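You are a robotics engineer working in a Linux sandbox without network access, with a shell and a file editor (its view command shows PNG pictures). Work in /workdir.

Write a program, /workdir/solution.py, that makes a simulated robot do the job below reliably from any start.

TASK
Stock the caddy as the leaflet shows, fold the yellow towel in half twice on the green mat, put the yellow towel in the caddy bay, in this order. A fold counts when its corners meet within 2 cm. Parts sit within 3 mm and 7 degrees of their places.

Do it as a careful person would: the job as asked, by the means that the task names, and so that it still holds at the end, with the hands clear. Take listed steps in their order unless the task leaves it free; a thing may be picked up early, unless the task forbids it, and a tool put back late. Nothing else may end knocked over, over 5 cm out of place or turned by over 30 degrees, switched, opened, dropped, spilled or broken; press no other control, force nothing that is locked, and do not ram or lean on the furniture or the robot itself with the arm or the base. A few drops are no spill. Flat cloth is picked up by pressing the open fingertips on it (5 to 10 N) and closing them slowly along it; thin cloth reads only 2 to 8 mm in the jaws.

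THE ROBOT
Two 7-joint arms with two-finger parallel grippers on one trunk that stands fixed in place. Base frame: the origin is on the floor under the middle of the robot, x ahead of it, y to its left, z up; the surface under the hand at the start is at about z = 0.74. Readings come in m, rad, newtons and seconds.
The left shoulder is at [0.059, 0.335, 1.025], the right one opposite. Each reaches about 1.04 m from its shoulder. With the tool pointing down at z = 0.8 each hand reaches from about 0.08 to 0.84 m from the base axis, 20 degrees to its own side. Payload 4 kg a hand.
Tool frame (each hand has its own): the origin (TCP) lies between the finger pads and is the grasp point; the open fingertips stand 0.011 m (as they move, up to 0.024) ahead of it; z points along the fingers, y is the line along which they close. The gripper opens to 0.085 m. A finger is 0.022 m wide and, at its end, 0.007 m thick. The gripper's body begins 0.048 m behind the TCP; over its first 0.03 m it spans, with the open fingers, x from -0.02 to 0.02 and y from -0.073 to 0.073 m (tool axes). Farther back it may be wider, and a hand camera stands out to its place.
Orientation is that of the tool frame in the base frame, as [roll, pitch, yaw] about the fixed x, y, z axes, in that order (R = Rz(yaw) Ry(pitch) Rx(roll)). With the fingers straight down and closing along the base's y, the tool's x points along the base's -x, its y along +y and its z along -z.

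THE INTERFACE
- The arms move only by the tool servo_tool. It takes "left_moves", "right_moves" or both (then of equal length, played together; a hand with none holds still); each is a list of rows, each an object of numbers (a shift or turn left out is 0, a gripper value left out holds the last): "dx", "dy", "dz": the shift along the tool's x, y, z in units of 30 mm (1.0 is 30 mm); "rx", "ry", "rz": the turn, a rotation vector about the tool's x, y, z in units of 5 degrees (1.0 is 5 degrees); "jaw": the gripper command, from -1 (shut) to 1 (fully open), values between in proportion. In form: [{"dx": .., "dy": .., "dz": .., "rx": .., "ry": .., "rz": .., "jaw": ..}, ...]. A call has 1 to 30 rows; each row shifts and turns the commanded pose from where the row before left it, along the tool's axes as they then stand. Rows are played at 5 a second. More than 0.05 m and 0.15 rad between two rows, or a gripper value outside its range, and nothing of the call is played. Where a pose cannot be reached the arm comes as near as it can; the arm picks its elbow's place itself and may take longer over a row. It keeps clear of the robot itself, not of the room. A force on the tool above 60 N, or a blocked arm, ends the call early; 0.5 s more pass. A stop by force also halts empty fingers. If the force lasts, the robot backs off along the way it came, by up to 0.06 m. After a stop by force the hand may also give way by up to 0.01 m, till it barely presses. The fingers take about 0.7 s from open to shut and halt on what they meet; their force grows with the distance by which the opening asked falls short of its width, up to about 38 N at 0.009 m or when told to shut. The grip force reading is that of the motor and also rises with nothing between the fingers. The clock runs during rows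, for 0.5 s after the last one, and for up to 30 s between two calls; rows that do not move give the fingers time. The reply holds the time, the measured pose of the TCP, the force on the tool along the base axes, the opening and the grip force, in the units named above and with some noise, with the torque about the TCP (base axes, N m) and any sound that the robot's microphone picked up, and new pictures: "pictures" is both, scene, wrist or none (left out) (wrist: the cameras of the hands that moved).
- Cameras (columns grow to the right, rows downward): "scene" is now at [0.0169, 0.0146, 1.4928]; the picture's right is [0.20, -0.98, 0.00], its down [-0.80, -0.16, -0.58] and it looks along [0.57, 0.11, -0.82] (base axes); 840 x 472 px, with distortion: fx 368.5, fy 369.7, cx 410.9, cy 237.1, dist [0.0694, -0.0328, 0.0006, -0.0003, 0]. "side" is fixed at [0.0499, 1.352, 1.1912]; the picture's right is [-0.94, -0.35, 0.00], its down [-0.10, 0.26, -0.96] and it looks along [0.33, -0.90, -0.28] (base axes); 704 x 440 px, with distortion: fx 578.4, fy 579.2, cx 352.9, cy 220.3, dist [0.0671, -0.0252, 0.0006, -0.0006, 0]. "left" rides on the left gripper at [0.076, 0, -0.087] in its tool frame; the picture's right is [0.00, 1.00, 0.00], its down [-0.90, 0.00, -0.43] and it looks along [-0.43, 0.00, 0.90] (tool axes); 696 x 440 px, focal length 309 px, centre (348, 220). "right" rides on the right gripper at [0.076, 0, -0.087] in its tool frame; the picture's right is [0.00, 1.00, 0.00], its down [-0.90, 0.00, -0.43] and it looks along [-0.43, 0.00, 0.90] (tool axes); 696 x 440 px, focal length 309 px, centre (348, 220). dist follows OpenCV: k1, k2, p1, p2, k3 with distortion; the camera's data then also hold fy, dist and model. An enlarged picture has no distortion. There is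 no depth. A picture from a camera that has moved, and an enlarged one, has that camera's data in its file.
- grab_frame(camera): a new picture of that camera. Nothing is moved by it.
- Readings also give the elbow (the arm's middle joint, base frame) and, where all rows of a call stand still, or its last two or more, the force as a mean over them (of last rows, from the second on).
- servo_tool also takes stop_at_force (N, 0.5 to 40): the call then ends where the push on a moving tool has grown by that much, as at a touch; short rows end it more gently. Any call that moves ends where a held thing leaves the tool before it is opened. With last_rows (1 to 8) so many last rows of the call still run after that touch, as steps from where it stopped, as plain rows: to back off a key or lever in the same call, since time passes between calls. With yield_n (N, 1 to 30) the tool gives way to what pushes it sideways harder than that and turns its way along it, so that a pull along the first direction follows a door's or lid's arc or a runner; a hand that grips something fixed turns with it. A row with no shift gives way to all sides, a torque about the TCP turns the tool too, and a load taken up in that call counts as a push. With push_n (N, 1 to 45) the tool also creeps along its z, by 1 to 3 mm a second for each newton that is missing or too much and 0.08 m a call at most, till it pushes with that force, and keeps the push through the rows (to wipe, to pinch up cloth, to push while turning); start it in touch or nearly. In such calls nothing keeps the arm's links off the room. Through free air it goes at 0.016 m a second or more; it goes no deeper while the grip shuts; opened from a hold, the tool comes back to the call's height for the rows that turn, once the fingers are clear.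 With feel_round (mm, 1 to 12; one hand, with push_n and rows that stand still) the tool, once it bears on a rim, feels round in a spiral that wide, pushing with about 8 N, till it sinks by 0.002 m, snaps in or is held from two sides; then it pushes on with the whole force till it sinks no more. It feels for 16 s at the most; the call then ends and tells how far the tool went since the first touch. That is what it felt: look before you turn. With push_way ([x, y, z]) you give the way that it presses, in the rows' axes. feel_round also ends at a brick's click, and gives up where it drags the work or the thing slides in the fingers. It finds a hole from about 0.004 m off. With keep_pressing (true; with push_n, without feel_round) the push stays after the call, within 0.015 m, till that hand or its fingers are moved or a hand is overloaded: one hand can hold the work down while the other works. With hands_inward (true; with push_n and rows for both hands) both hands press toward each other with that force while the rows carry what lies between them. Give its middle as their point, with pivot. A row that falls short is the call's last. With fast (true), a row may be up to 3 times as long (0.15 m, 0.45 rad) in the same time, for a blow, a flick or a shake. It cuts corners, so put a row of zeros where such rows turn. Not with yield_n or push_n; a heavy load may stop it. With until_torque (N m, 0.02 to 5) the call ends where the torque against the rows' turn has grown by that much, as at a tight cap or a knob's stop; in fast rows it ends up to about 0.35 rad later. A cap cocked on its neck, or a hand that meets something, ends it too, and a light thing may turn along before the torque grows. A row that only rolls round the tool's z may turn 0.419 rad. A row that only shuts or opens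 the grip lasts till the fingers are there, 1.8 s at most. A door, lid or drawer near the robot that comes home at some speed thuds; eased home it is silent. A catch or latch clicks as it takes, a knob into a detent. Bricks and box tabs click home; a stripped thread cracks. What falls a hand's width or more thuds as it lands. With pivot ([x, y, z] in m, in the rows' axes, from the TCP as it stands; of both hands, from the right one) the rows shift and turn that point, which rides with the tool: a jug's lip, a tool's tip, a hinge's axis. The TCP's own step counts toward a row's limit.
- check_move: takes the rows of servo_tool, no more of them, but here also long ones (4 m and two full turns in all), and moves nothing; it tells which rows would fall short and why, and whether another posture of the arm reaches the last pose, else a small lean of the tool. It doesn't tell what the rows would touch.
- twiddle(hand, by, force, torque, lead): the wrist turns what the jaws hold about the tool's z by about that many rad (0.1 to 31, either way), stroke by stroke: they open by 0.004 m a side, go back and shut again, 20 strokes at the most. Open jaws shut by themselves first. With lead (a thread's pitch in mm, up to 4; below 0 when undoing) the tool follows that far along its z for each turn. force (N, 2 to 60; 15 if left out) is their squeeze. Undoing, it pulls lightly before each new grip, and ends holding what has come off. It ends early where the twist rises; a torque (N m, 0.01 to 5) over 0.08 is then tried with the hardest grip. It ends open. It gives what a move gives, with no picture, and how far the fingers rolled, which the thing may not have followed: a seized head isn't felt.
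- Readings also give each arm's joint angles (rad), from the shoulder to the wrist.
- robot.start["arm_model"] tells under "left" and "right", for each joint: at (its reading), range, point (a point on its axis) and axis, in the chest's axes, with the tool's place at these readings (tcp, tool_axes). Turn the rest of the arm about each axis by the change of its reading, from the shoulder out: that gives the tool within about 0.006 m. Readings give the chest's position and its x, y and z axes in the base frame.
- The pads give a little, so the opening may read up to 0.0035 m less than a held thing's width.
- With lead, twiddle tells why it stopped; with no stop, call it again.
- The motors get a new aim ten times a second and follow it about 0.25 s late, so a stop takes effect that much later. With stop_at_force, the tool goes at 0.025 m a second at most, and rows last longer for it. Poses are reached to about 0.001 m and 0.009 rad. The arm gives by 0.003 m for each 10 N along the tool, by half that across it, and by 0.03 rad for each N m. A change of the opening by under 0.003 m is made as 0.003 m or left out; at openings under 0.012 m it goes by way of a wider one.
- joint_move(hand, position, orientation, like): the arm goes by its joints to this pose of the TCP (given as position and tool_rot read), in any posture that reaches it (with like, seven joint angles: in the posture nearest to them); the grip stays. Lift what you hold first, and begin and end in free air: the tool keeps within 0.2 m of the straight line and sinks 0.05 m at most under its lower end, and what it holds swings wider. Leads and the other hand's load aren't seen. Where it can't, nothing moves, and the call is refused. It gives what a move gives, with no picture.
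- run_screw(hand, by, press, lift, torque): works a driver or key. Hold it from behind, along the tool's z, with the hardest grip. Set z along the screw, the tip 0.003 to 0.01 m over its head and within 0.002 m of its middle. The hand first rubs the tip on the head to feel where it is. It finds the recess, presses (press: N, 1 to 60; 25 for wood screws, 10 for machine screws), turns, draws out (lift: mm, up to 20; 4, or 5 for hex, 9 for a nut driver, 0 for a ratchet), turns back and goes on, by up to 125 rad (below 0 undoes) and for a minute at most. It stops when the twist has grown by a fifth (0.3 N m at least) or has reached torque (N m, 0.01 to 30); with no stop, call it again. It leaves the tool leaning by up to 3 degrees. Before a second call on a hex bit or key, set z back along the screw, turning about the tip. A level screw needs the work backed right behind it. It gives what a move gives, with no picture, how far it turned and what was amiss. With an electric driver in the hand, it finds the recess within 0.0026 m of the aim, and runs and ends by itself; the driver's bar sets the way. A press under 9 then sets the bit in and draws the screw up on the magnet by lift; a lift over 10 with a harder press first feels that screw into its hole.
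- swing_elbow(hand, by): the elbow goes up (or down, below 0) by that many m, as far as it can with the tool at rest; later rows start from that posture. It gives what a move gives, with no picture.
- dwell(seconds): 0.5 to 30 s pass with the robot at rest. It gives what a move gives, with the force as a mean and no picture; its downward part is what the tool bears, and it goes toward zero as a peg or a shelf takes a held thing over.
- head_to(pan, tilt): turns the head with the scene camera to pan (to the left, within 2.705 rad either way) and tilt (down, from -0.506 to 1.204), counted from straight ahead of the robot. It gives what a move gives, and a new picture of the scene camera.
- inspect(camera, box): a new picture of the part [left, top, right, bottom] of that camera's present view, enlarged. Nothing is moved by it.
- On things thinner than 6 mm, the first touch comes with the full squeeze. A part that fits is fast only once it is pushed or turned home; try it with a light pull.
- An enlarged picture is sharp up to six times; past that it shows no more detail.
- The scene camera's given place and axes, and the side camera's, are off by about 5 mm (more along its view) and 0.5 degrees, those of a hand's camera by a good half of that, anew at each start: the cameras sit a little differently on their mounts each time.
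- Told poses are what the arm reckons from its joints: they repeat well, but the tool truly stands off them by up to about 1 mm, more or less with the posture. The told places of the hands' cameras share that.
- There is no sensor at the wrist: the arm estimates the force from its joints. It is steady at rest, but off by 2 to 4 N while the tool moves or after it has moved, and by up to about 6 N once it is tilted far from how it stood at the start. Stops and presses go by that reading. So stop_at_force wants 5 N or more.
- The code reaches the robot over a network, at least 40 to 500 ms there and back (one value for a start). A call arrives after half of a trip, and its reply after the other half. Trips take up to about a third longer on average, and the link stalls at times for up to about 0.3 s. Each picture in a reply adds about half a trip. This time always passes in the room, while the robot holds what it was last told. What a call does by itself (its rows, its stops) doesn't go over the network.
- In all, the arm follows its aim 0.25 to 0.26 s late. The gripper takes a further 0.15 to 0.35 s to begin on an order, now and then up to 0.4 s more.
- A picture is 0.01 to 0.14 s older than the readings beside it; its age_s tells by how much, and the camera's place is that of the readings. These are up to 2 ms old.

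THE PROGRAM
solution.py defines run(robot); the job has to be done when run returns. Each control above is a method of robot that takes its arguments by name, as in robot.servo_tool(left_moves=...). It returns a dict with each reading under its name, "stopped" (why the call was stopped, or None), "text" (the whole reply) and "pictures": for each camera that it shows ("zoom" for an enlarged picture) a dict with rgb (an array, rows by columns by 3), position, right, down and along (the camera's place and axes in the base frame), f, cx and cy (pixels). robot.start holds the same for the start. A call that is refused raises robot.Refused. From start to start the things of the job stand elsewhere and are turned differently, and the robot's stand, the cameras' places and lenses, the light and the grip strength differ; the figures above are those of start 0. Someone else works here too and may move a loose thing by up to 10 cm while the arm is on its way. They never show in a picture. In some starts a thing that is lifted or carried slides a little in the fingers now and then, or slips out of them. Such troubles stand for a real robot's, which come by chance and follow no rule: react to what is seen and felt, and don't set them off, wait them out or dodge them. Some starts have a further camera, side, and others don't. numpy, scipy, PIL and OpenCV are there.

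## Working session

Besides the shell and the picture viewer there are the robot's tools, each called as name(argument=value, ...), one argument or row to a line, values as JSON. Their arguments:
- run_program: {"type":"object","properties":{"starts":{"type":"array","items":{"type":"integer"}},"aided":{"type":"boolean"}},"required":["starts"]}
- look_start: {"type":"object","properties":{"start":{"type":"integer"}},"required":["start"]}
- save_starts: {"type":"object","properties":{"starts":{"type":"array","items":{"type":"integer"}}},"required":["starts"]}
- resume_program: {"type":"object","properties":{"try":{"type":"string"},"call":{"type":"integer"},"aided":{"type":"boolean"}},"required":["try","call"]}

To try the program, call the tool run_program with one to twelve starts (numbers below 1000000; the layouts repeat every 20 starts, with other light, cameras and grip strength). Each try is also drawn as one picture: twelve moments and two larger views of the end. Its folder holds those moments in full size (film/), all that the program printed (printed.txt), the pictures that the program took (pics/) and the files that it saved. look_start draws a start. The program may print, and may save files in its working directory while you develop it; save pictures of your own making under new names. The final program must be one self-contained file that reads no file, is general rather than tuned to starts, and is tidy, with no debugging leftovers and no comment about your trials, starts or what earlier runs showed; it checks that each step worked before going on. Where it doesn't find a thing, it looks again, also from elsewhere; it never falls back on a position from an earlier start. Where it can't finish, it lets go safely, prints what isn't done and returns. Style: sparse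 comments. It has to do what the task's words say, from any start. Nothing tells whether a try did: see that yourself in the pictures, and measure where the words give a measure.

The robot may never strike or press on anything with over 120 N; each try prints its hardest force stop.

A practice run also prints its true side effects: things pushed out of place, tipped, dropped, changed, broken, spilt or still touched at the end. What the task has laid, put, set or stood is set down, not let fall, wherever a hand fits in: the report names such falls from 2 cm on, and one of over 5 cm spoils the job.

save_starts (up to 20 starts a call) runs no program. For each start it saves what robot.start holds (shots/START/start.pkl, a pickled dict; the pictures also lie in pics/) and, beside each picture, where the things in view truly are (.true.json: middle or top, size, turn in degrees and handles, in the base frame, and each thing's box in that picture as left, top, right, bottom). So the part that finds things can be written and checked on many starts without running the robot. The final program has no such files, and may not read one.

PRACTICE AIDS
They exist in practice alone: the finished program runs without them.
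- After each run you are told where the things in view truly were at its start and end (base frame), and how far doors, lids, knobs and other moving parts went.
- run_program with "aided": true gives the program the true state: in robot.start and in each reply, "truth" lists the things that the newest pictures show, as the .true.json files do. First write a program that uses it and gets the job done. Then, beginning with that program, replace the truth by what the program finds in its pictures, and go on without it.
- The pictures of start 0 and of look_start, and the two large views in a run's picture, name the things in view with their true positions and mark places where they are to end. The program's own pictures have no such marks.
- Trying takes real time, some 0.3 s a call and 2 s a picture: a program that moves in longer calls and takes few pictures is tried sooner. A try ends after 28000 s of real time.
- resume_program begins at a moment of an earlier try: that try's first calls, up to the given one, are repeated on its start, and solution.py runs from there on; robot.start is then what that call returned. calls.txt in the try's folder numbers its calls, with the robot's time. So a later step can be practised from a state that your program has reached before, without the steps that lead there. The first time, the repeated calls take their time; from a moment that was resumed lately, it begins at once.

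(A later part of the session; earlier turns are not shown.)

```bash
cd /workdir && wc -l src/*.py exp/dbg.py exp/r*.py && cat src/towel.py
```

```text
  263 src/base.py
   99 src/caddy.py
  191 src/cloth.py
  123 src/parts.py
   54 src/see.py
  222 src/shop.py
  721 src/towel.py
  199 exp/dbg.py
   12 exp/r1.py
   20 exp/r2.py
   28 exp/r3.py
   58 exp/r4.py
   24 exp/res.py
   34 exp/res2.py
 2048 total


X, Y = np.eye(2)
SHUT_TIP = 0.024
BITE = 0.042
LEANS = sorted((l for l in np.mgrid[-1.12:1.13:0.07, -1.12:1.13:0.07].reshape(2, -1).T if norm(l) < 1.13), key=norm)
SIDE_LEANS = np.array([0, 0.05, -0.05, 0.1, -0.1, 0.15, -0.15, 0.2, -0.2, 0.3, -0.3, 0.45, -0.45, 0.6, -0.6, 0.8, -0.8])


class Lost(Exception):
    """The towel left a hand, or the hands could not follow."""


class Grip:
    """A pinch with one fingertip set down at xy and the other w farther along closing.

    Level fingertips on the cloth take the top layer alone. Tilted, the first one ploughs in from outside an edge and takes every layer.
    """

    def __init__(self, xy, closing, w, tilt=0.0):
        self.xy, self.closing, self.w, self.tilt = xy, closing, w, tilt

    def pose(self):
        R = down(self.yaw, self.tilt * self.closing + self.side * heading(self.yaw))
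        across = R[:, 1] * np.sign(R[:2, 1] @ self.closing)
        return at(self.xy, MAT + 0.0065 * self.tilt + 0.011 * abs(np.sin(self.side))) + self.w / 2 * across - tip(self.w) * R[:, 2], R

    def heeled(self, w, height, dip=0.004):
        """The pose at opening w with the second fingertip at this height, and the first one lower by up to dip."""
        R = down(self.yaw, dip / (w + 0.007) * self.closing + self.side * heading(self.yaw))
        across = R[:, 1] * np.sign(R[:2, 1] @ self.closing)
        return at(self.xy + self.w * self.closing, MAT + height + 0.011 * abs(np.sin(self.side))) - w / 2 * across - tip(w) * R[:, 2], R

    def ways(self, hand, posts, swing=0.0, cost=0.0, side_cost=1.0):
        """Copies for each yaw and side lean in which the hand can pinch so and then turn by swing."""
        found = []
        for yaw in bearing(self.closing) + np.array([1, -1]) * np.pi / 2:
            r = roll(hand, self.xy, yaw)
            if abs(r) > 2.7 or abs(r + swing) > 2.7 - 0.3 * min(abs(swing), 1):
                continue
            for side in SIDE_LEANS:
                way = copy.copy(self)
                way.yaw, way.side, way.cost = yaw, side, cost + side_cost * abs(side) + 0.02 * abs(r) + max(0, abs(r) - 2.4)
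                p, R = way.pose()
                if in_reach(hand, p, R, 0.02) and in_reach(hand, p + 0.07 * UP, R, 0.02) and gap_to_posts(hand_balls(p, R, self.w), posts) > 0.005:
                    way.balls = np.r_[hand_balls(p, R, self.w), arm_balls(hand, p, R)]
                    found.append(way)
        return found


def best_pair(lefts, rights, gap=0.025):
    """The cheapest grips that keep the two arms apart, and their cost."""
    for f, g in sorted(itertools.product(lefts, rights), key=lambda t: t[0].cost + t[1].cost)[:2000]:
        if gap_between(f.balls, g.balls) > gap:
            return {"left": f, "right": g}, f.cost + g.cost
    return None, np.inf


def foot(cloth, grip, tip_xy):
    """Where the first fingertip goes for a grip at this tip of the outline."""
    if grip.tilt:
        return cloth.edge_before(tip_xy + 0.014 * grip.inward, grip.closing) - 0.005 * grip.closing
    return cloth.foothold(tip_xy, grip.closing, grip.w) - grip.w / 2 * grip.closing


def tip_grips(cloth, i, closing, slack, on_top, hand, posts, swing=0.0):
    """Ways to pinch point i of the outline, closing up to slack off this direction."""
    found = []
    for off in np.radians(np.arange(-90, 91, 15)):
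        grip = Grip(None, heading(bearing(closing) + off), BITE, 0.0 if on_top else 0.06)
        if abs(off) < slack and grip.closing @ cloth.inward(i) > 0.3:
            grip.tip, grip.inward = cloth.rim[i], cloth.inward(i)
            grip.xy = foot(cloth, grip, grip.tip)
            found += grip.ways(hand, posts, swing, 0.5 * abs(off), 0.4 if on_top else 1.0)
    return found


def posture(hand, xy, height, yaw, posts, lean=(0.0, 0.0)):
    """The pose with the shut fingertips here, leaning by as little as reach and the things on the table ask."""
    for extra in LEANS + LEANS[:1]:
        R = down(yaw, extra + lean)
        p = at(xy, MAT + height + 0.011 * np.sin(norm(extra))) - SHUT_TIP * R[:, 2]
        if in_reach(hand, p, R) and gap_to_posts(hand_balls(p, R, 0.02)[4:], posts) > 0.012:
            break
    return p, R


class Bar:
    """Both hands with the towel between them, as the ends of a level bar that points from the right hand to the left."""

    def __init__(self, job):
        self.job, self.posts, self.tilt = job, job.posts(), 0.0
        self.measure()
        self.yaws = {h: yaw_lean(job.rot(h))[0] - self.angle for h in HANDS}

    def measure(self):
        left, right = (self.job.fingertips(h)[:2] for h in HANDS)
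        self.middle, self.length, self.angle = (left + right) / 2, norm(left - right), bearing(left - right)

    def poses(self, xy, height, angle, length, tilt):
        for apart, way in itertools.product(np.arange(0, 0.6, 0.05), (unit(heading(angle) + Y), Y)):
            poses = {h: posture(h, xy + s * length / 2 * heading(angle), height, self.yaws[h] + angle, self.posts, tilt * left_of(heading(angle)) - s * apart * way)
                     for h, s in zip(HANDS, (1, -1))}
            self.clear = all(gap_between(*(np.r_[hand_balls(p + z * UP, R, 0.02), arm_balls(h, p + z * UP, R)] for h, (p, R) in poses.items())) > gap
                             for z, gap in ((0, 0.02), (0.05, 0.01)))
            if self.clear:
                break
        return poses

    def go(self, *stops, angle=None, length=None, tilt=None, speed=0.12, strict=True, **options):
        """Through these stops, each a middle and a height over the mat; angle, length and the hands' tilt change on the way to the first."""
        self.measure()
        now = np.r_[self.middle, self.job.fingertips("left")[2] - MAT, self.angle, self.length, self.tilt]
        angle, length, self.tilt = self.angle + (0 if angle is None else wrap(angle - self.angle)), length or self.length, tilt or self.tilt
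        steps = []
        for xy, height in stops:
            goal = np.r_[xy, height, angle, length, self.tilt]
            n = int(max(norm((goal - now)[:3]) / 0.1, norm((goal - now)[3:]) / 0.3)) + 1
            steps += [self.poses(q[:2], *q[2:]) for q in np.linspace(now, goal, n + 1)[1:]]
            now = goal
        self.job.go({h: [s[h] for s in steps] for h in HANDS}, speed, **options)
        self.measure()
        short = not options and max(norm(self.job.pos(h) - steps[-1][h][0]) for h in HANDS) > 0.01
        if strict and (short or not all(map(self.job.holds_cloth, HANDS))):
            log("LOST", short, [self.job.width(h) for h in HANDS], [(mm(self.job.pos(h)), mm(self.job.pos(h) - steps[-1][h][0]), self.job.force(h), yaw_lean(steps[-1][h][1]), yaw_lean(self.job.rot(h))) for h in HANDS], self.job.state["text"][:200])
            raise Lost

    def lay(self, end, way, drop, graze, low, angle, speed=0.08, strict=True, tilt=None, sink=0.022):
        """Draws the cloth, which hangs by drop, down along way until the fingertips are at end; first its tail skims along for graze."""
        for graze in np.linspace(graze, min(graze, 0.09), 5):
            start = end - (drop - sink + graze) * way
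            self.poses(start, drop + 0.006, angle, self.length, tilt or 0.0)
            if self.clear:
                break
        self.go((start, drop + 0.03), angle=angle, tilt=tilt, speed=speed + 0.02, strict=strict)
        self.go((start, drop + 0.006), (start + graze * way, drop - sink), (end - 0.03 * way, low + 0.022), (end, low), speed=speed, strict=strict)


class Spreader(Bench):
    """Gets the towel to lie flat on the mat."""

    def fingertips(self, hand):
        return self.pos(hand) + SHUT_TIP * self.rot(hand)[:, 2]

    def holds_cloth(self, hand):
        return self.jaw[hand] < -0.99 and self.width(hand) > 0.0003

    def aside(self, hand):
        p = np.array([min(self.mat[0], 0.45), self.mat[1] + 0.45 * np.sign(SHOULDER[hand][1]), 1.05])
        return p, down(outward(hand, p) + np.pi)

    def make_room(self, hand):
        other = HANDS[hand == "left"]
        if norm(self.pos(other) - self.aside(other)[0]) > 0.02:
            self.go({other: [self.leaning(other, at(self.pos(other), max(self.pos(other)[2], 0.96))), self.aside(other)]}, speed=0.24)

    def survey_towel(self):
        way = heading(outward("left", self.mat))
        if min(self.pos(h)[2] for h in HANDS) < 0.9:
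            self.rise(HANDS)
        self.go({"left": [(at(self.mat - 0.125 * way, 1.16), down(bearing(-way), 0.42 * way), MAX_OPEN)], "right": [(*self.aside("right"), 0.04)]}, speed=0.24)
        self.view = self.look("left")
        self.green = mat_colour(self.view, self.mat)
        return self.cloth_in(self.view, Plan(self.mat, 0.36, 0.0015, MAT + 0.003))

    def cloth_in(self, view, plan):
        return Cloth(yellow(view, plan, self.mat, mat_colour(view, self.mat, self.green)), plan)

    def close_look(self, hand, xy, half):
        return self.cloth_in(self.look(hand), Plan(xy, half, 0.001, MAT + 0.002))

    def layers(self, hand, view, xy):
        """The outlines of the whole towel and of its top layer near xy, from an enlarged part of this view."""
        size = np.array(view.rgb.shape[1::-1])
        half = np.clip(0.085 * view.K[0, 0] / norm(view.pos - at(xy, MAT)) / size[0], 1 / 12, 0.49) * size
        middle = np.clip(view.project(at(xy, MAT)), half, size - half)
        box = [int(v) for v in np.r_[middle - half, middle + half]]
        zoomed = View(self.note(self.robot.inspect(camera=hand, box=box))["pictures"]["zoom"]).corrected(self.mount[hand])
        whole = self.cloth_in(zoomed, Plan(xy, 0.065, 0.0005, MAT + 0.004))
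        top = whole.found and top_layer(zoomed, whole)
        layer_picture(self, zoomed, whole, top)
        if not (top and top.found):
            raise Lost
        return whole, top

    def hover(self, grips, w=None):
        poses = {h: grip.pose() for h, grip in grips.items()}
        high = {h: at(p[:2] + 0.06 * (len(grips) - 1) * np.sign(SHOULDER[h][1]) * Y, 0.95) for h, (p, R) in poses.items()}
        self.go({h: [(high[h], reaching(h, high[h], *yaw_lean(R)), w or grips[h].w), (p + 0.07 * UP, R)] for h, (p, R) in poses.items()}, speed=0.22)
        if max(norm(self.pos(h) - p - 0.07 * UP) for h, (p, R) in poses.items()) > 0.006:
            log("NOT THERE")
            raise Lost

    def gather(self, grips, to=0.014):
        """Presses the fingertips down and draws the cloth up into a ridge between them."""
        poses = {h: grip.pose() for h, grip in grips.items()}
        if self.go({h: [(p + 0.03 * UP, R), (p + 0.007 * UP,)] for h, (p, R) in poses.items()}, speed=0.1)["stopped"]:
            raise Lost
        rows = {}
        for h, grip in grips.items():
            shift = bool(grip.tilt) * (grip.w - to) / 2 * grip.closing
            step = dict(zip(("dx", "dy", "dz"), poses[h][1].T @ at(shift, 0) / 5 / 0.03))
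            rows[h] = [{"jaw": self.jaw[h]}] * 4 + [dict(step, jaw=2 * w / MAX_OPEN - 1) for w in np.linspace(grip.w, to, 6)[1:]]
        self.play(rows, push_n=6 if any(grip.tilt for grip in grips.values()) else 7)
        log("   down", [round(1000 * (self.fingertips(h)[2] - MAT), 1) for h in grips], [round(self.force(h)[2], 1) for h in grips], [grips[h].side for h in grips])

    def nip(self, grips):
        self.go({h: [(self.pos(h) + z / 1000 * UP, None, 0.0) for z in (1, 1.5, 2, 2.5, 3, 3.5, 4, 6, 12, 20, 28)] for h in grips})
        self.check_hold(grips)

    def check_hold(self, grips):
        log("   pinched", [self.width(h) for h in grips])
        if not all(map(self.holds_cloth, grips)):
            self.go({h: [(self.pos(h) - 0.02 * UP,)] for h in grips}, speed=0.1)
            self.let_go({h: -grip.closing for h, grip in grips.items()}, 0.02, 0.03)
            raise Lost

    def pinch(self, grips):
        self.gather(grips)
        self.nip(grips)

    def pinch_tips(self, grips, peel=False):
        self.hover(grips)
        for h, grip in grips.items():
            close = self.layers(h, self.look(h), grip.tip + 0.02 * grip.inward)[1] if peel else self.close_look(h, grip.tip, 0.1)
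            found = [xy for xy in (close.farthest(-grip.inward, grip.tip, reach) for reach in (0.02, 0.05)) if xy is not None]
            if not found:
                log("NO TIP")
                self.let_go_at.append(grip.tip)
                raise Lost
            grip.xy = foot(close, grip, found[-1 if peel else 0])
        self.pinch(grips)

    def rise(self, hands):
        self.go({h: [self.leaning(h, at(self.pos(h)[:2] + k * np.sign(SHOULDER[h][1]) * Y, max(self.pos(h)[2], z))) for k, z in ((0.015, 0.88), (0.06, 0.96))] for h in hands})

    def let_go(self, ways, w, sweep):
        """Opens toward each hand's way and strokes on along it, so that the pinched ridge lies down flat."""
        start = {h: self.pos(h) for h in ways}
        self.go({h: [(start[h] + at(way * w * k / 4, 0), None, w * k / 2) for k in (1, 2)] + [(None,)] * 2 for h, way in ways.items()})
        self.go({h: [self.leaning(h, start[h] + at(way * (w / 2 + k * sweep), z)) for k, z in ((1, 0), (1.3, 0.05))] for h, way in ways.items()}, speed=0.06)
        self.let_go_at = [p[:2] for p in start.values()]
        self.rise(ways)

    def shake_out(self, cloth, on_top, way=None):
        """Hangs the towel from one outlying point and draws it down across the mat, which leaves a corner at its tail."""
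        tips = sorted(cloth.tips(), key=lambda t: -0.05 * t[1] - norm(cloth.rim[t[0]] - cloth.centre) - self.dice.normal(0, 0.01))
        tips = tips if way is None else [(np.argmax(cloth.rim @ way), 1.0)] + tips
        posts = self.posts()
        for i, _ in tips:
            grips = tip_grips(cloth, i, cloth.inward(i), 1.2, on_top, "left", posts)
            if grips:
                break
        else:
            raise Unfinished("the towel is out of reach")
        grip = min(grips, key=lambda g: g.cost)
        drawing("it%02d" % self.round, self.view, cloth, [grip.tip])
        if grip.tip[1] < self.mat[1] - 0.17:
            self.park("right")
        self.pinch_tips({"left": grip})
        way, start = unit((0.6, 0.8)), self.mat - 0.15
        stops = ((start, 0.46), (start, 0.42), (start + 0.36 * way, 0.07), (start + 0.42 * way, 0.01))
        path = [posture("left", xy, height, bearing(way) + np.pi / 2, posts) for xy, height in stops]
        self.go({"left": [posture("left", self.fingertips("left"), height, grip.yaw, posts) for height in (0.15, 0.36)] + path[:1]})
        self.go({"left": path[1:]}, speed=0.12)
        self.let_go({"left": way}, 0.03, 0.02)

    def pair_grips(self, cloth, i, j, on_top):
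        """The best grips at these two points of the outline and the way to lay the towel out from them, with their cost."""
< truncated lines 286-463 >
...ed=0.1)

    def first_fold(self, cloth):
        grips = self.line_grips(cloth.quad())
        self.hover(grips)
        length = max(SIDES, key=lambda side: abs(side - norm(grips["left"].xy - grips["right"].xy) - 0.042))
        for h, s in zip(HANDS, (-1, 1)):
            self.centre_grip(h, grips[h], 0.021, s * left_of(grips[h].closing), length)
        aims(self, grips)
        self.pinch_line(grips)
        bar, drop = Bar(self), length / 2 - 0.017
        end = np.array([max(self.mat[0] - 0.125, 0.42), self.mat[1] - 0.042])
        # Turned so, the next fold line runs between the two arms.
        way = -heading(0.75 * bearing(end - 0.06 * X))
        bar.go((bar.middle, drop + 0.03), speed=0.1)
        bar.lay(end, way, drop, 0.15, 0.008, bearing(-left_of(way)), sink=0.035)
        self.let_go({h: way for h in HANDS}, 0.016, 0.025)
        gaps(self, "fold1", -way, left_of(-way), True)

    def nudge(self, xy, shift, height):
        log("   nudge", mm(shift))
        yaw, posts = outward("left", xy) + np.pi, self.posts()
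        p, R = posture("left", xy, height, yaw, posts)
        if not self.fly("left", p + 0.045 * UP, R, 0.012):
            raise Lost
        self.move("left", p, speed=0.06)
        self.drag({"left": shift})

    def stack(self, corner, u, v, view):
        """The tips of the outline and the top layer's corner, at a corner whose sides face u and v."""
        way = unit(u + v)
        whole, top = self.layers("left", view, corner - 0.03 * way)
        tips = [whole.farthest(unit(way + k * (u - v))) for k in (0.35, 0, -0.35)]
        inset = sum(a * bare(whole, top, tips[1], a, np.outer(np.linspace(0.02, 0.05, 7), -b), 70) for a, b in ((u, v), (v, u)))
        return np.array(tips), min(top.farthest(way) + 0.002 * way, tips[1] - inset, key=lambda p: p @ way)

    def check_half(self, cloth, slack):
        """The nudges that the once folded towel still needs, or None if it is past nudging."""
        a, b, c, d = facing(cloth.quad(), X)
        out, (width, length) = unit(a + b - c - d), cloth.box()
        if not (0.145 < width < 0.19 and 0.285 < length < 0.36):
            return None
        nudges, middle = [], (a + b) / 2
        for corner in (a, b):
            side = unit(corner - middle)
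            tips, top = self.stack(corner, out, side, self.view)
            shift = tips[1] - 0.003 * unit(out + side) - top
            log("   half", "top", mm([(top - tips[1]) @ out, (top - tips[1]) @ side]), "tip", mm([(tips[1] - corner) @ out, (tips[1] - corner) @ side]), "tips", mm(norm(tips[0] - tips[2])))
            if norm(corner - tips[1]) > 0.018 + slack or norm(shift) > 0.06:
                return None
            if norm(shift) > 0.011 + slack:
                nudges.append((top - 0.022 * unit(out + side), shift))
        return nudges

    def check_square(self, cloth, view, slack, limit, way=Y):
        """The same for the twice folded towel, whose corners lie far and to the left."""
        a, b, c, d = facing(cloth.quad(), way)
        out, side = unit(a + b - c - d), unit(a + d - b - c)
        depth = norm(a + b - c - d) / 2
        log("   square", mm(cloth.box()), "depth", mm(depth - self.depth))
        if cloth.box()[0] < 0.14 or cloth.box()[1] > 0.19 + slack or abs(depth - self.depth - 0.003) > 0.014 + slack:
            return None
        tips, top = self.stack(a, out, side, view)
        points = np.r_[tips, [top]]
        spread = np.linalg.norm(points[:, None] - points, axis=-1)
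        log("   square", "top", mm([(top - tips[1]) @ out, (top - tips[1]) @ side]), "tips", mm(spread[:3, :3].max()), "all", mm(spread.max()), "tip", mm([(tips[1] - a) @ out, (tips[1] - a) @ side]))
        if spread[:3, :3].max() > 0.015 + slack or spread.max() > 0.032:
            return None
        return [(top - 0.022 * unit(out + side), tips[1] - 0.003 * unit(out + side) - top)] if spread.max() > limit + slack else []

    def ruck(self, grip, start, end):
        """With the right hand's near fingertip standing on the cloth, the far one moves the top layer from one opening to another."""
        level = self.pos("right") - grip.heeled(start, 0, 0)[0]
        widths = np.linspace(start, end, max(1, int(abs(end - start) / 0.0035)) + 1)[1:]
        self.go({"right": [(grip.heeled(w, 0, 0)[0] + level, None, w) for w in widths] + [(None,)]}, push_n=7)

    def pinch_beneath(self, grips, far, out):
        """The right hand draws the top layer back from the open edge, and the left one pinches the strip that this bares."""
        left, right, along = grips["left"], grips["right"], left_of(out)

        def edge():
            close = self.close_look("left", far, 0.08)
            if not close.found:
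                raise Lost
            return close.reach(far - 0.04 * out, out, np.outer(np.linspace(-0.018, 0.018, 5), along)) - 0.04

        self.go({"left": [(left.pose()[0] + 0.03 * UP,)], "right": [(right.pose()[0] + 0.009 * UP,)]}, speed=0.1)
        self.go({"right": [(None,)] * 5}, push_n=7)
        first = now = edge()
        drawn = 0.0
        while drawn < 0.024 and V["bare"] + first - now - drawn > 0.002:
            more = min(max(V["bare"] + first - now - drawn, 0.004), 0.028 - drawn)
            self.ruck(right, right.w - drawn, right.w - drawn - more)
            drawn, now = drawn + more, edge()
            log("   edge", mm([first, now, drawn]), mm(self.pos("right") - right.pose()[0]), self.force("right"), self.width("right"))
        zoom(self, "left", "zh%02d_1" % self.round)
        zoom(self, "right", "zh%02d_1r" % self.round, (0, 0, 696, 440))
        gaps(self, "drawn", out, along, True)
        left.xy = far + (now + 0.011 - V["bite"]) * out - left.w / 2 * along
        self.gather({"left": left})
        self.go({"left": [(self.pos("left") + z / 1000 * UP, None, 0.0) for z in (1, 1.5, 2, 2.5, 3, 3.5, 4, 4)]})
        zoom(self, "left", "zh%02d_3" % self.round, (0, 0, 696, 440))
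        log("   width", self.width("left"))
        self.ruck(right, right.w - drawn, right.w)
        self.move("right", self.pos("right") + 0.03 * UP, speed=0.1)
        if not self.holds_cloth("left"):
            self.unpinch(["left"])
            raise Lost

    def second_fold(self, cloth):
        """A pinch takes one layer alone; with the lower one held, the top one rides on it."""
        a, b, c, d = facing(cloth.quad(), X)
        out = unit(a + b - c - d)
        along, posts = left_of(out), self.posts()

        def middle(xy, way):
            ahead, behind = (cloth.reach(xy, s * along, np.outer(np.linspace(0.012, 0.05, 8), -way)) for s in (1, -1))
            xy = xy + (ahead - behind) / 2 * along
            return xy + way * cloth.reach(xy, way, np.outer(np.linspace(-0.008, 0.008, 3), along)), ahead + behind

        def across(xy):
            return Grip(xy - 0.022 * along, along, 0.044)

        (far, length), (near, _) = middle((a + b) / 2, out), middle((c + d) / 2, -out)
        lefts = [g for g in across(far + 0.004 * out).ways("left", posts) if g.side * heading(g.yaw) @ out > 0.04]
        grips, _ = best_pair(lefts, Grip(near + V["hold"] * out, -out, 0.05).ways("right", posts), 0.03)
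        right = grips and best_pair([grips["left"]], across(near + V["inset"] * out).ways("right", posts), 0.03)[0]
        if not right:
            raise Lost
        right = right["right"]
        log("   strip", [(round(g.yaw, 2), g.side) for g in (*grips.values(), right)])
        self.hover(grips)
        aims(self, grips)
        self.pinch_beneath(grips, far, out)
        gaps(self, "back", out, along, True)
        p, R = right.pose()
        self.go({"right": [(at(near - 0.035 * out, p[2] + 0.04),), (p + at(-0.05 * out, 0.05), R, right.w), (p + 0.05 * UP,)]}, speed=0.12)
        self.centre_grip("right", right, V["inset"], out)
        self.pinch_line({"right": right})
        zoom(self, "right", "zh%02d_c" % self.round, (0, 0, 696, 440))
        gaps(self, "both", out, along, True)
        self.depth = length / 2
        bar, drop = Bar(self), self.depth - 0.017
        angle = bar.angle - bearing(out)
        bar.go((bar.middle, drop + 0.03), speed=0.1)
        log("   widths", [self.width(h) for h in HANDS])
        gaps(self, "hanging", out, along, True)
        bar.lay(np.array([bar.middle[0] + 0.01, self.mat[1] - 0.14]), -Y, drop, V["graze"], 0.011, angle, sink=V["sink"])
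        gaps(self, "laid", Y, X, True)
        self.let_go({h: -Y for h in HANDS}, 0.016, V["sweep"])
        gaps(self, "fold2", Y, X, True)

    def clamp(self, grips, lift=12, dip=0.004):
        """The inner fingertip holds the layers down while the outer one ploughs in under their edge."""
        self.go({h: [g.heeled(g.w, z, dip) for z in (0.025, 0.009)] for h, g in grips.items()}, speed=0.1)
        self.go({h: [(*g.heeled(g.w, 0.009, dip), g.w)] * 5 for h, g in grips.items()}, push_n=6)
        rest = {h: self.pos(h)[2] - g.heeled(g.w, 0, dip)[0][2] for h, g in grips.items()}
        paths = {h: [(*g.heeled(w, rest[h], dip * min(1, 0.35 + w / 0.06)), w) for w in np.linspace(g.w, 0.014, 8)[1:]] for h, g in grips.items()}
        self.go(paths, push_n=6)
        log("   rest", [(round(1000 * rest[h], 1), round(1000 * (self.pos(h)[2] - g.heeled(0.014, 0, 0.58 * dip)[0][2]), 1), round(self.force(h)[2], 1)) for h, g in grips.items()])
        steps = ((0, 0.5), (2, 1), (4, 1.5), (4, 1.5), (4, 2), (4, 2), (4, lift / 2), (4, lift))
        self.go({h: [(self.pos(h) + at(k * g.closing, z) / 1000, None, 0.0) for k, z in steps] for h, g in grips.items()})
        self.check_hold(grips)

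    def take_square(self, cloth):
        """Grips the folded towel near both ends of its closed edge, which faces the caddy."""
        quad, lanes = cloth.quad(), np.linspace(-0.01, 0.01, 3)
        k = np.argmin((quad + np.roll(quad, -1, 0))[:, 1])
        along = unit(quad[(k + 1) % 4] - quad[k])
        inward = left_of(along)
        front = cloth.centre - (cloth.reach(cloth.centre, -inward, np.outer(lanes, along)) - 0.025) * inward

        def toe(cloth, hand):
            side = along if hand == "left" else -along
            xy = front + side * (cloth.reach(front, side, np.outer(lanes, inward)) - 0.02)
            return xy - inward * (cloth.reach(xy, -inward, np.outer(0.7 * lanes, along)) + 0.007)

        ways = [[g for g in Grip(toe(cloth, h), inward, 0.034, 0.22).ways(h, self.posts()) if abs(roll(h, placed(self.caddy, BAY - 0.06), g.yaw)) < 2.65] for h in HANDS]
        grips = best_pair(*ways, 0.03)[0] or best_pair(*ways, 0.015)[0]
        if not grips:
            raise Lost
        log("   take", [(round(g.yaw, 2), g.side) for g in grips.values()])
        self.hover(grips)
        for h, grip in grips.items():
            close = self.cloth_in(self.look(h), Plan(cloth.centre, 0.14, 0.001, MAT + 0.006))
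            if not close.found or norm(toe(close, h) - grip.xy) > 0.02:
                raise Lost
            log("   toe moved", mm([(toe(close, h) - grip.xy) @ inward, (toe(close, h) - grip.xy) @ along]))
            grip.xy = toe(close, h)
        self.clamp(grips, 4, 0.0055)

    def carry(self, cloth):
        """Draws the folded towel over the caddy's wall into the bay; its tail never hangs free, which would shift the layers."""
        self.take_square(cloth)
        gaps(self, "clamped", Y, X, True)
        zoom(self, "left", "zc%02d" % self.round)
        bar = Bar(self)
        stops = [(placed(self.caddy, BAY + (-0.002, y)), height) for y, height in ((0.19, 0.045), (0.14, 0.072), (0.09, 0.075), (0.0, 0.055), (-0.055, 0.016))]
        bar.go(*stops[:3], angle=self.caddy[2], speed=0.07)
        gaps(self, "over", Y, X, True)
        bar.go(*stops[3:], speed=0.07)
        gaps(self, "down", Y, X, True)
        self.let_go({h: -left_of(heading(self.caddy[2])) for h in HANDS}, 0.02, 0.0)

    def look_in_bay(self):
        bay = at(placed(self.caddy, BAY), FLOOR)
        self.park("right")
        self.fly("left", *eye_pose("left", bay, outward("left", bay) + np.pi, 0.3, -0.06), MAX_OPEN)
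        self.view = self.look("left")
        return self.cloth_in(self.view, Plan(bay, 0.2, 0.001, MAT + 0.006))

    def lies_in_bay(self):
        for attempt in range(4):
            cloth = self.look_in_bay()
            drawing("it9%d" % attempt, self.view, cloth)
            gaps(self, "in bay", Y, X)
            if not cloth.found or (np.abs(local(self.caddy, cloth.rim) - BAY) > BAY_HALF + 0.004).any():
                return False
            nudges = self.check_square(cloth, self.view, self.slack(), 0.017 if attempt > 1 else 0.011)
            if True:
                return True
            self.nudge(*nudges[0], 0.008)

    def slack(self):
        return min(0.0015 * max(self.unfoldings - 2, 0), 0.005)

    def next_step(self, cloth):
        """Takes the towel one step further from what it looks like now; True once it lies folded in the bay."""
        if self.folds:
            folds, self.folds = self.folds, 0
            nudges = self.check_half(cloth, self.slack()) if folds == 1 else self.check_square(cloth, self.view, self.slack(), 0.014 if self.tries < 2 else 0.017)
            self.tries += 1
            if nudges is None or self.tries > 5:
                self.unfoldings += 1
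                return self.flatten(cloth, folds)
            self.folds = folds
            for xy, shift in nudges:
                self.nudge(xy, shift, 0.002 + 0.002 * folds)
            if nudges:
                return False
            if folds == 2:
                self.carry(cloth)
                self.folds = 0
                return self.lies_in_bay()
            self.second_fold(cloth)
            self.folds, self.tries = 2, 0
            return False
        (short, stray), share = cloth.flaws(), cloth.area / AREA
        ease = min(0.0005 * max(self.flips - 4, 0), 0.003)
        if not (share > 0.985 - 3 * ease and short.max() < 0.0095 + ease and stray < 0.013 + ease):
            return False if share > 0.92 and self.smooth(cloth) else self.flatten(cloth, False)
        try:
            self.first_fold(cloth)
        except Lost:
            self.refusals += 1
            if self.refusals % 2 or any(map(self.holds_cloth, HANDS)):
                raise
            return self.flatten(self.survey_towel(), False)
        self.folds, self.flips, self.tries = 1, 0, 0

    def fold(self):
        self.dice, self.let_go_at, self.laid, self.ironed = np.random.default_rng(0), [], X, []
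        self.folds = self.flips = self.tries = self.unfoldings = self.refusals = 0
        for self.round in range(ROUNDS):
            cloth = self.survey_towel()
            if not cloth.found:
                raise Unfinished("the towel was not found")
            if progress(self, cloth):
                return
            try:
                if self.next_step(cloth):
                    return
            except Lost:
                self.recover()
        raise Unfinished("the towel is not folded")
```

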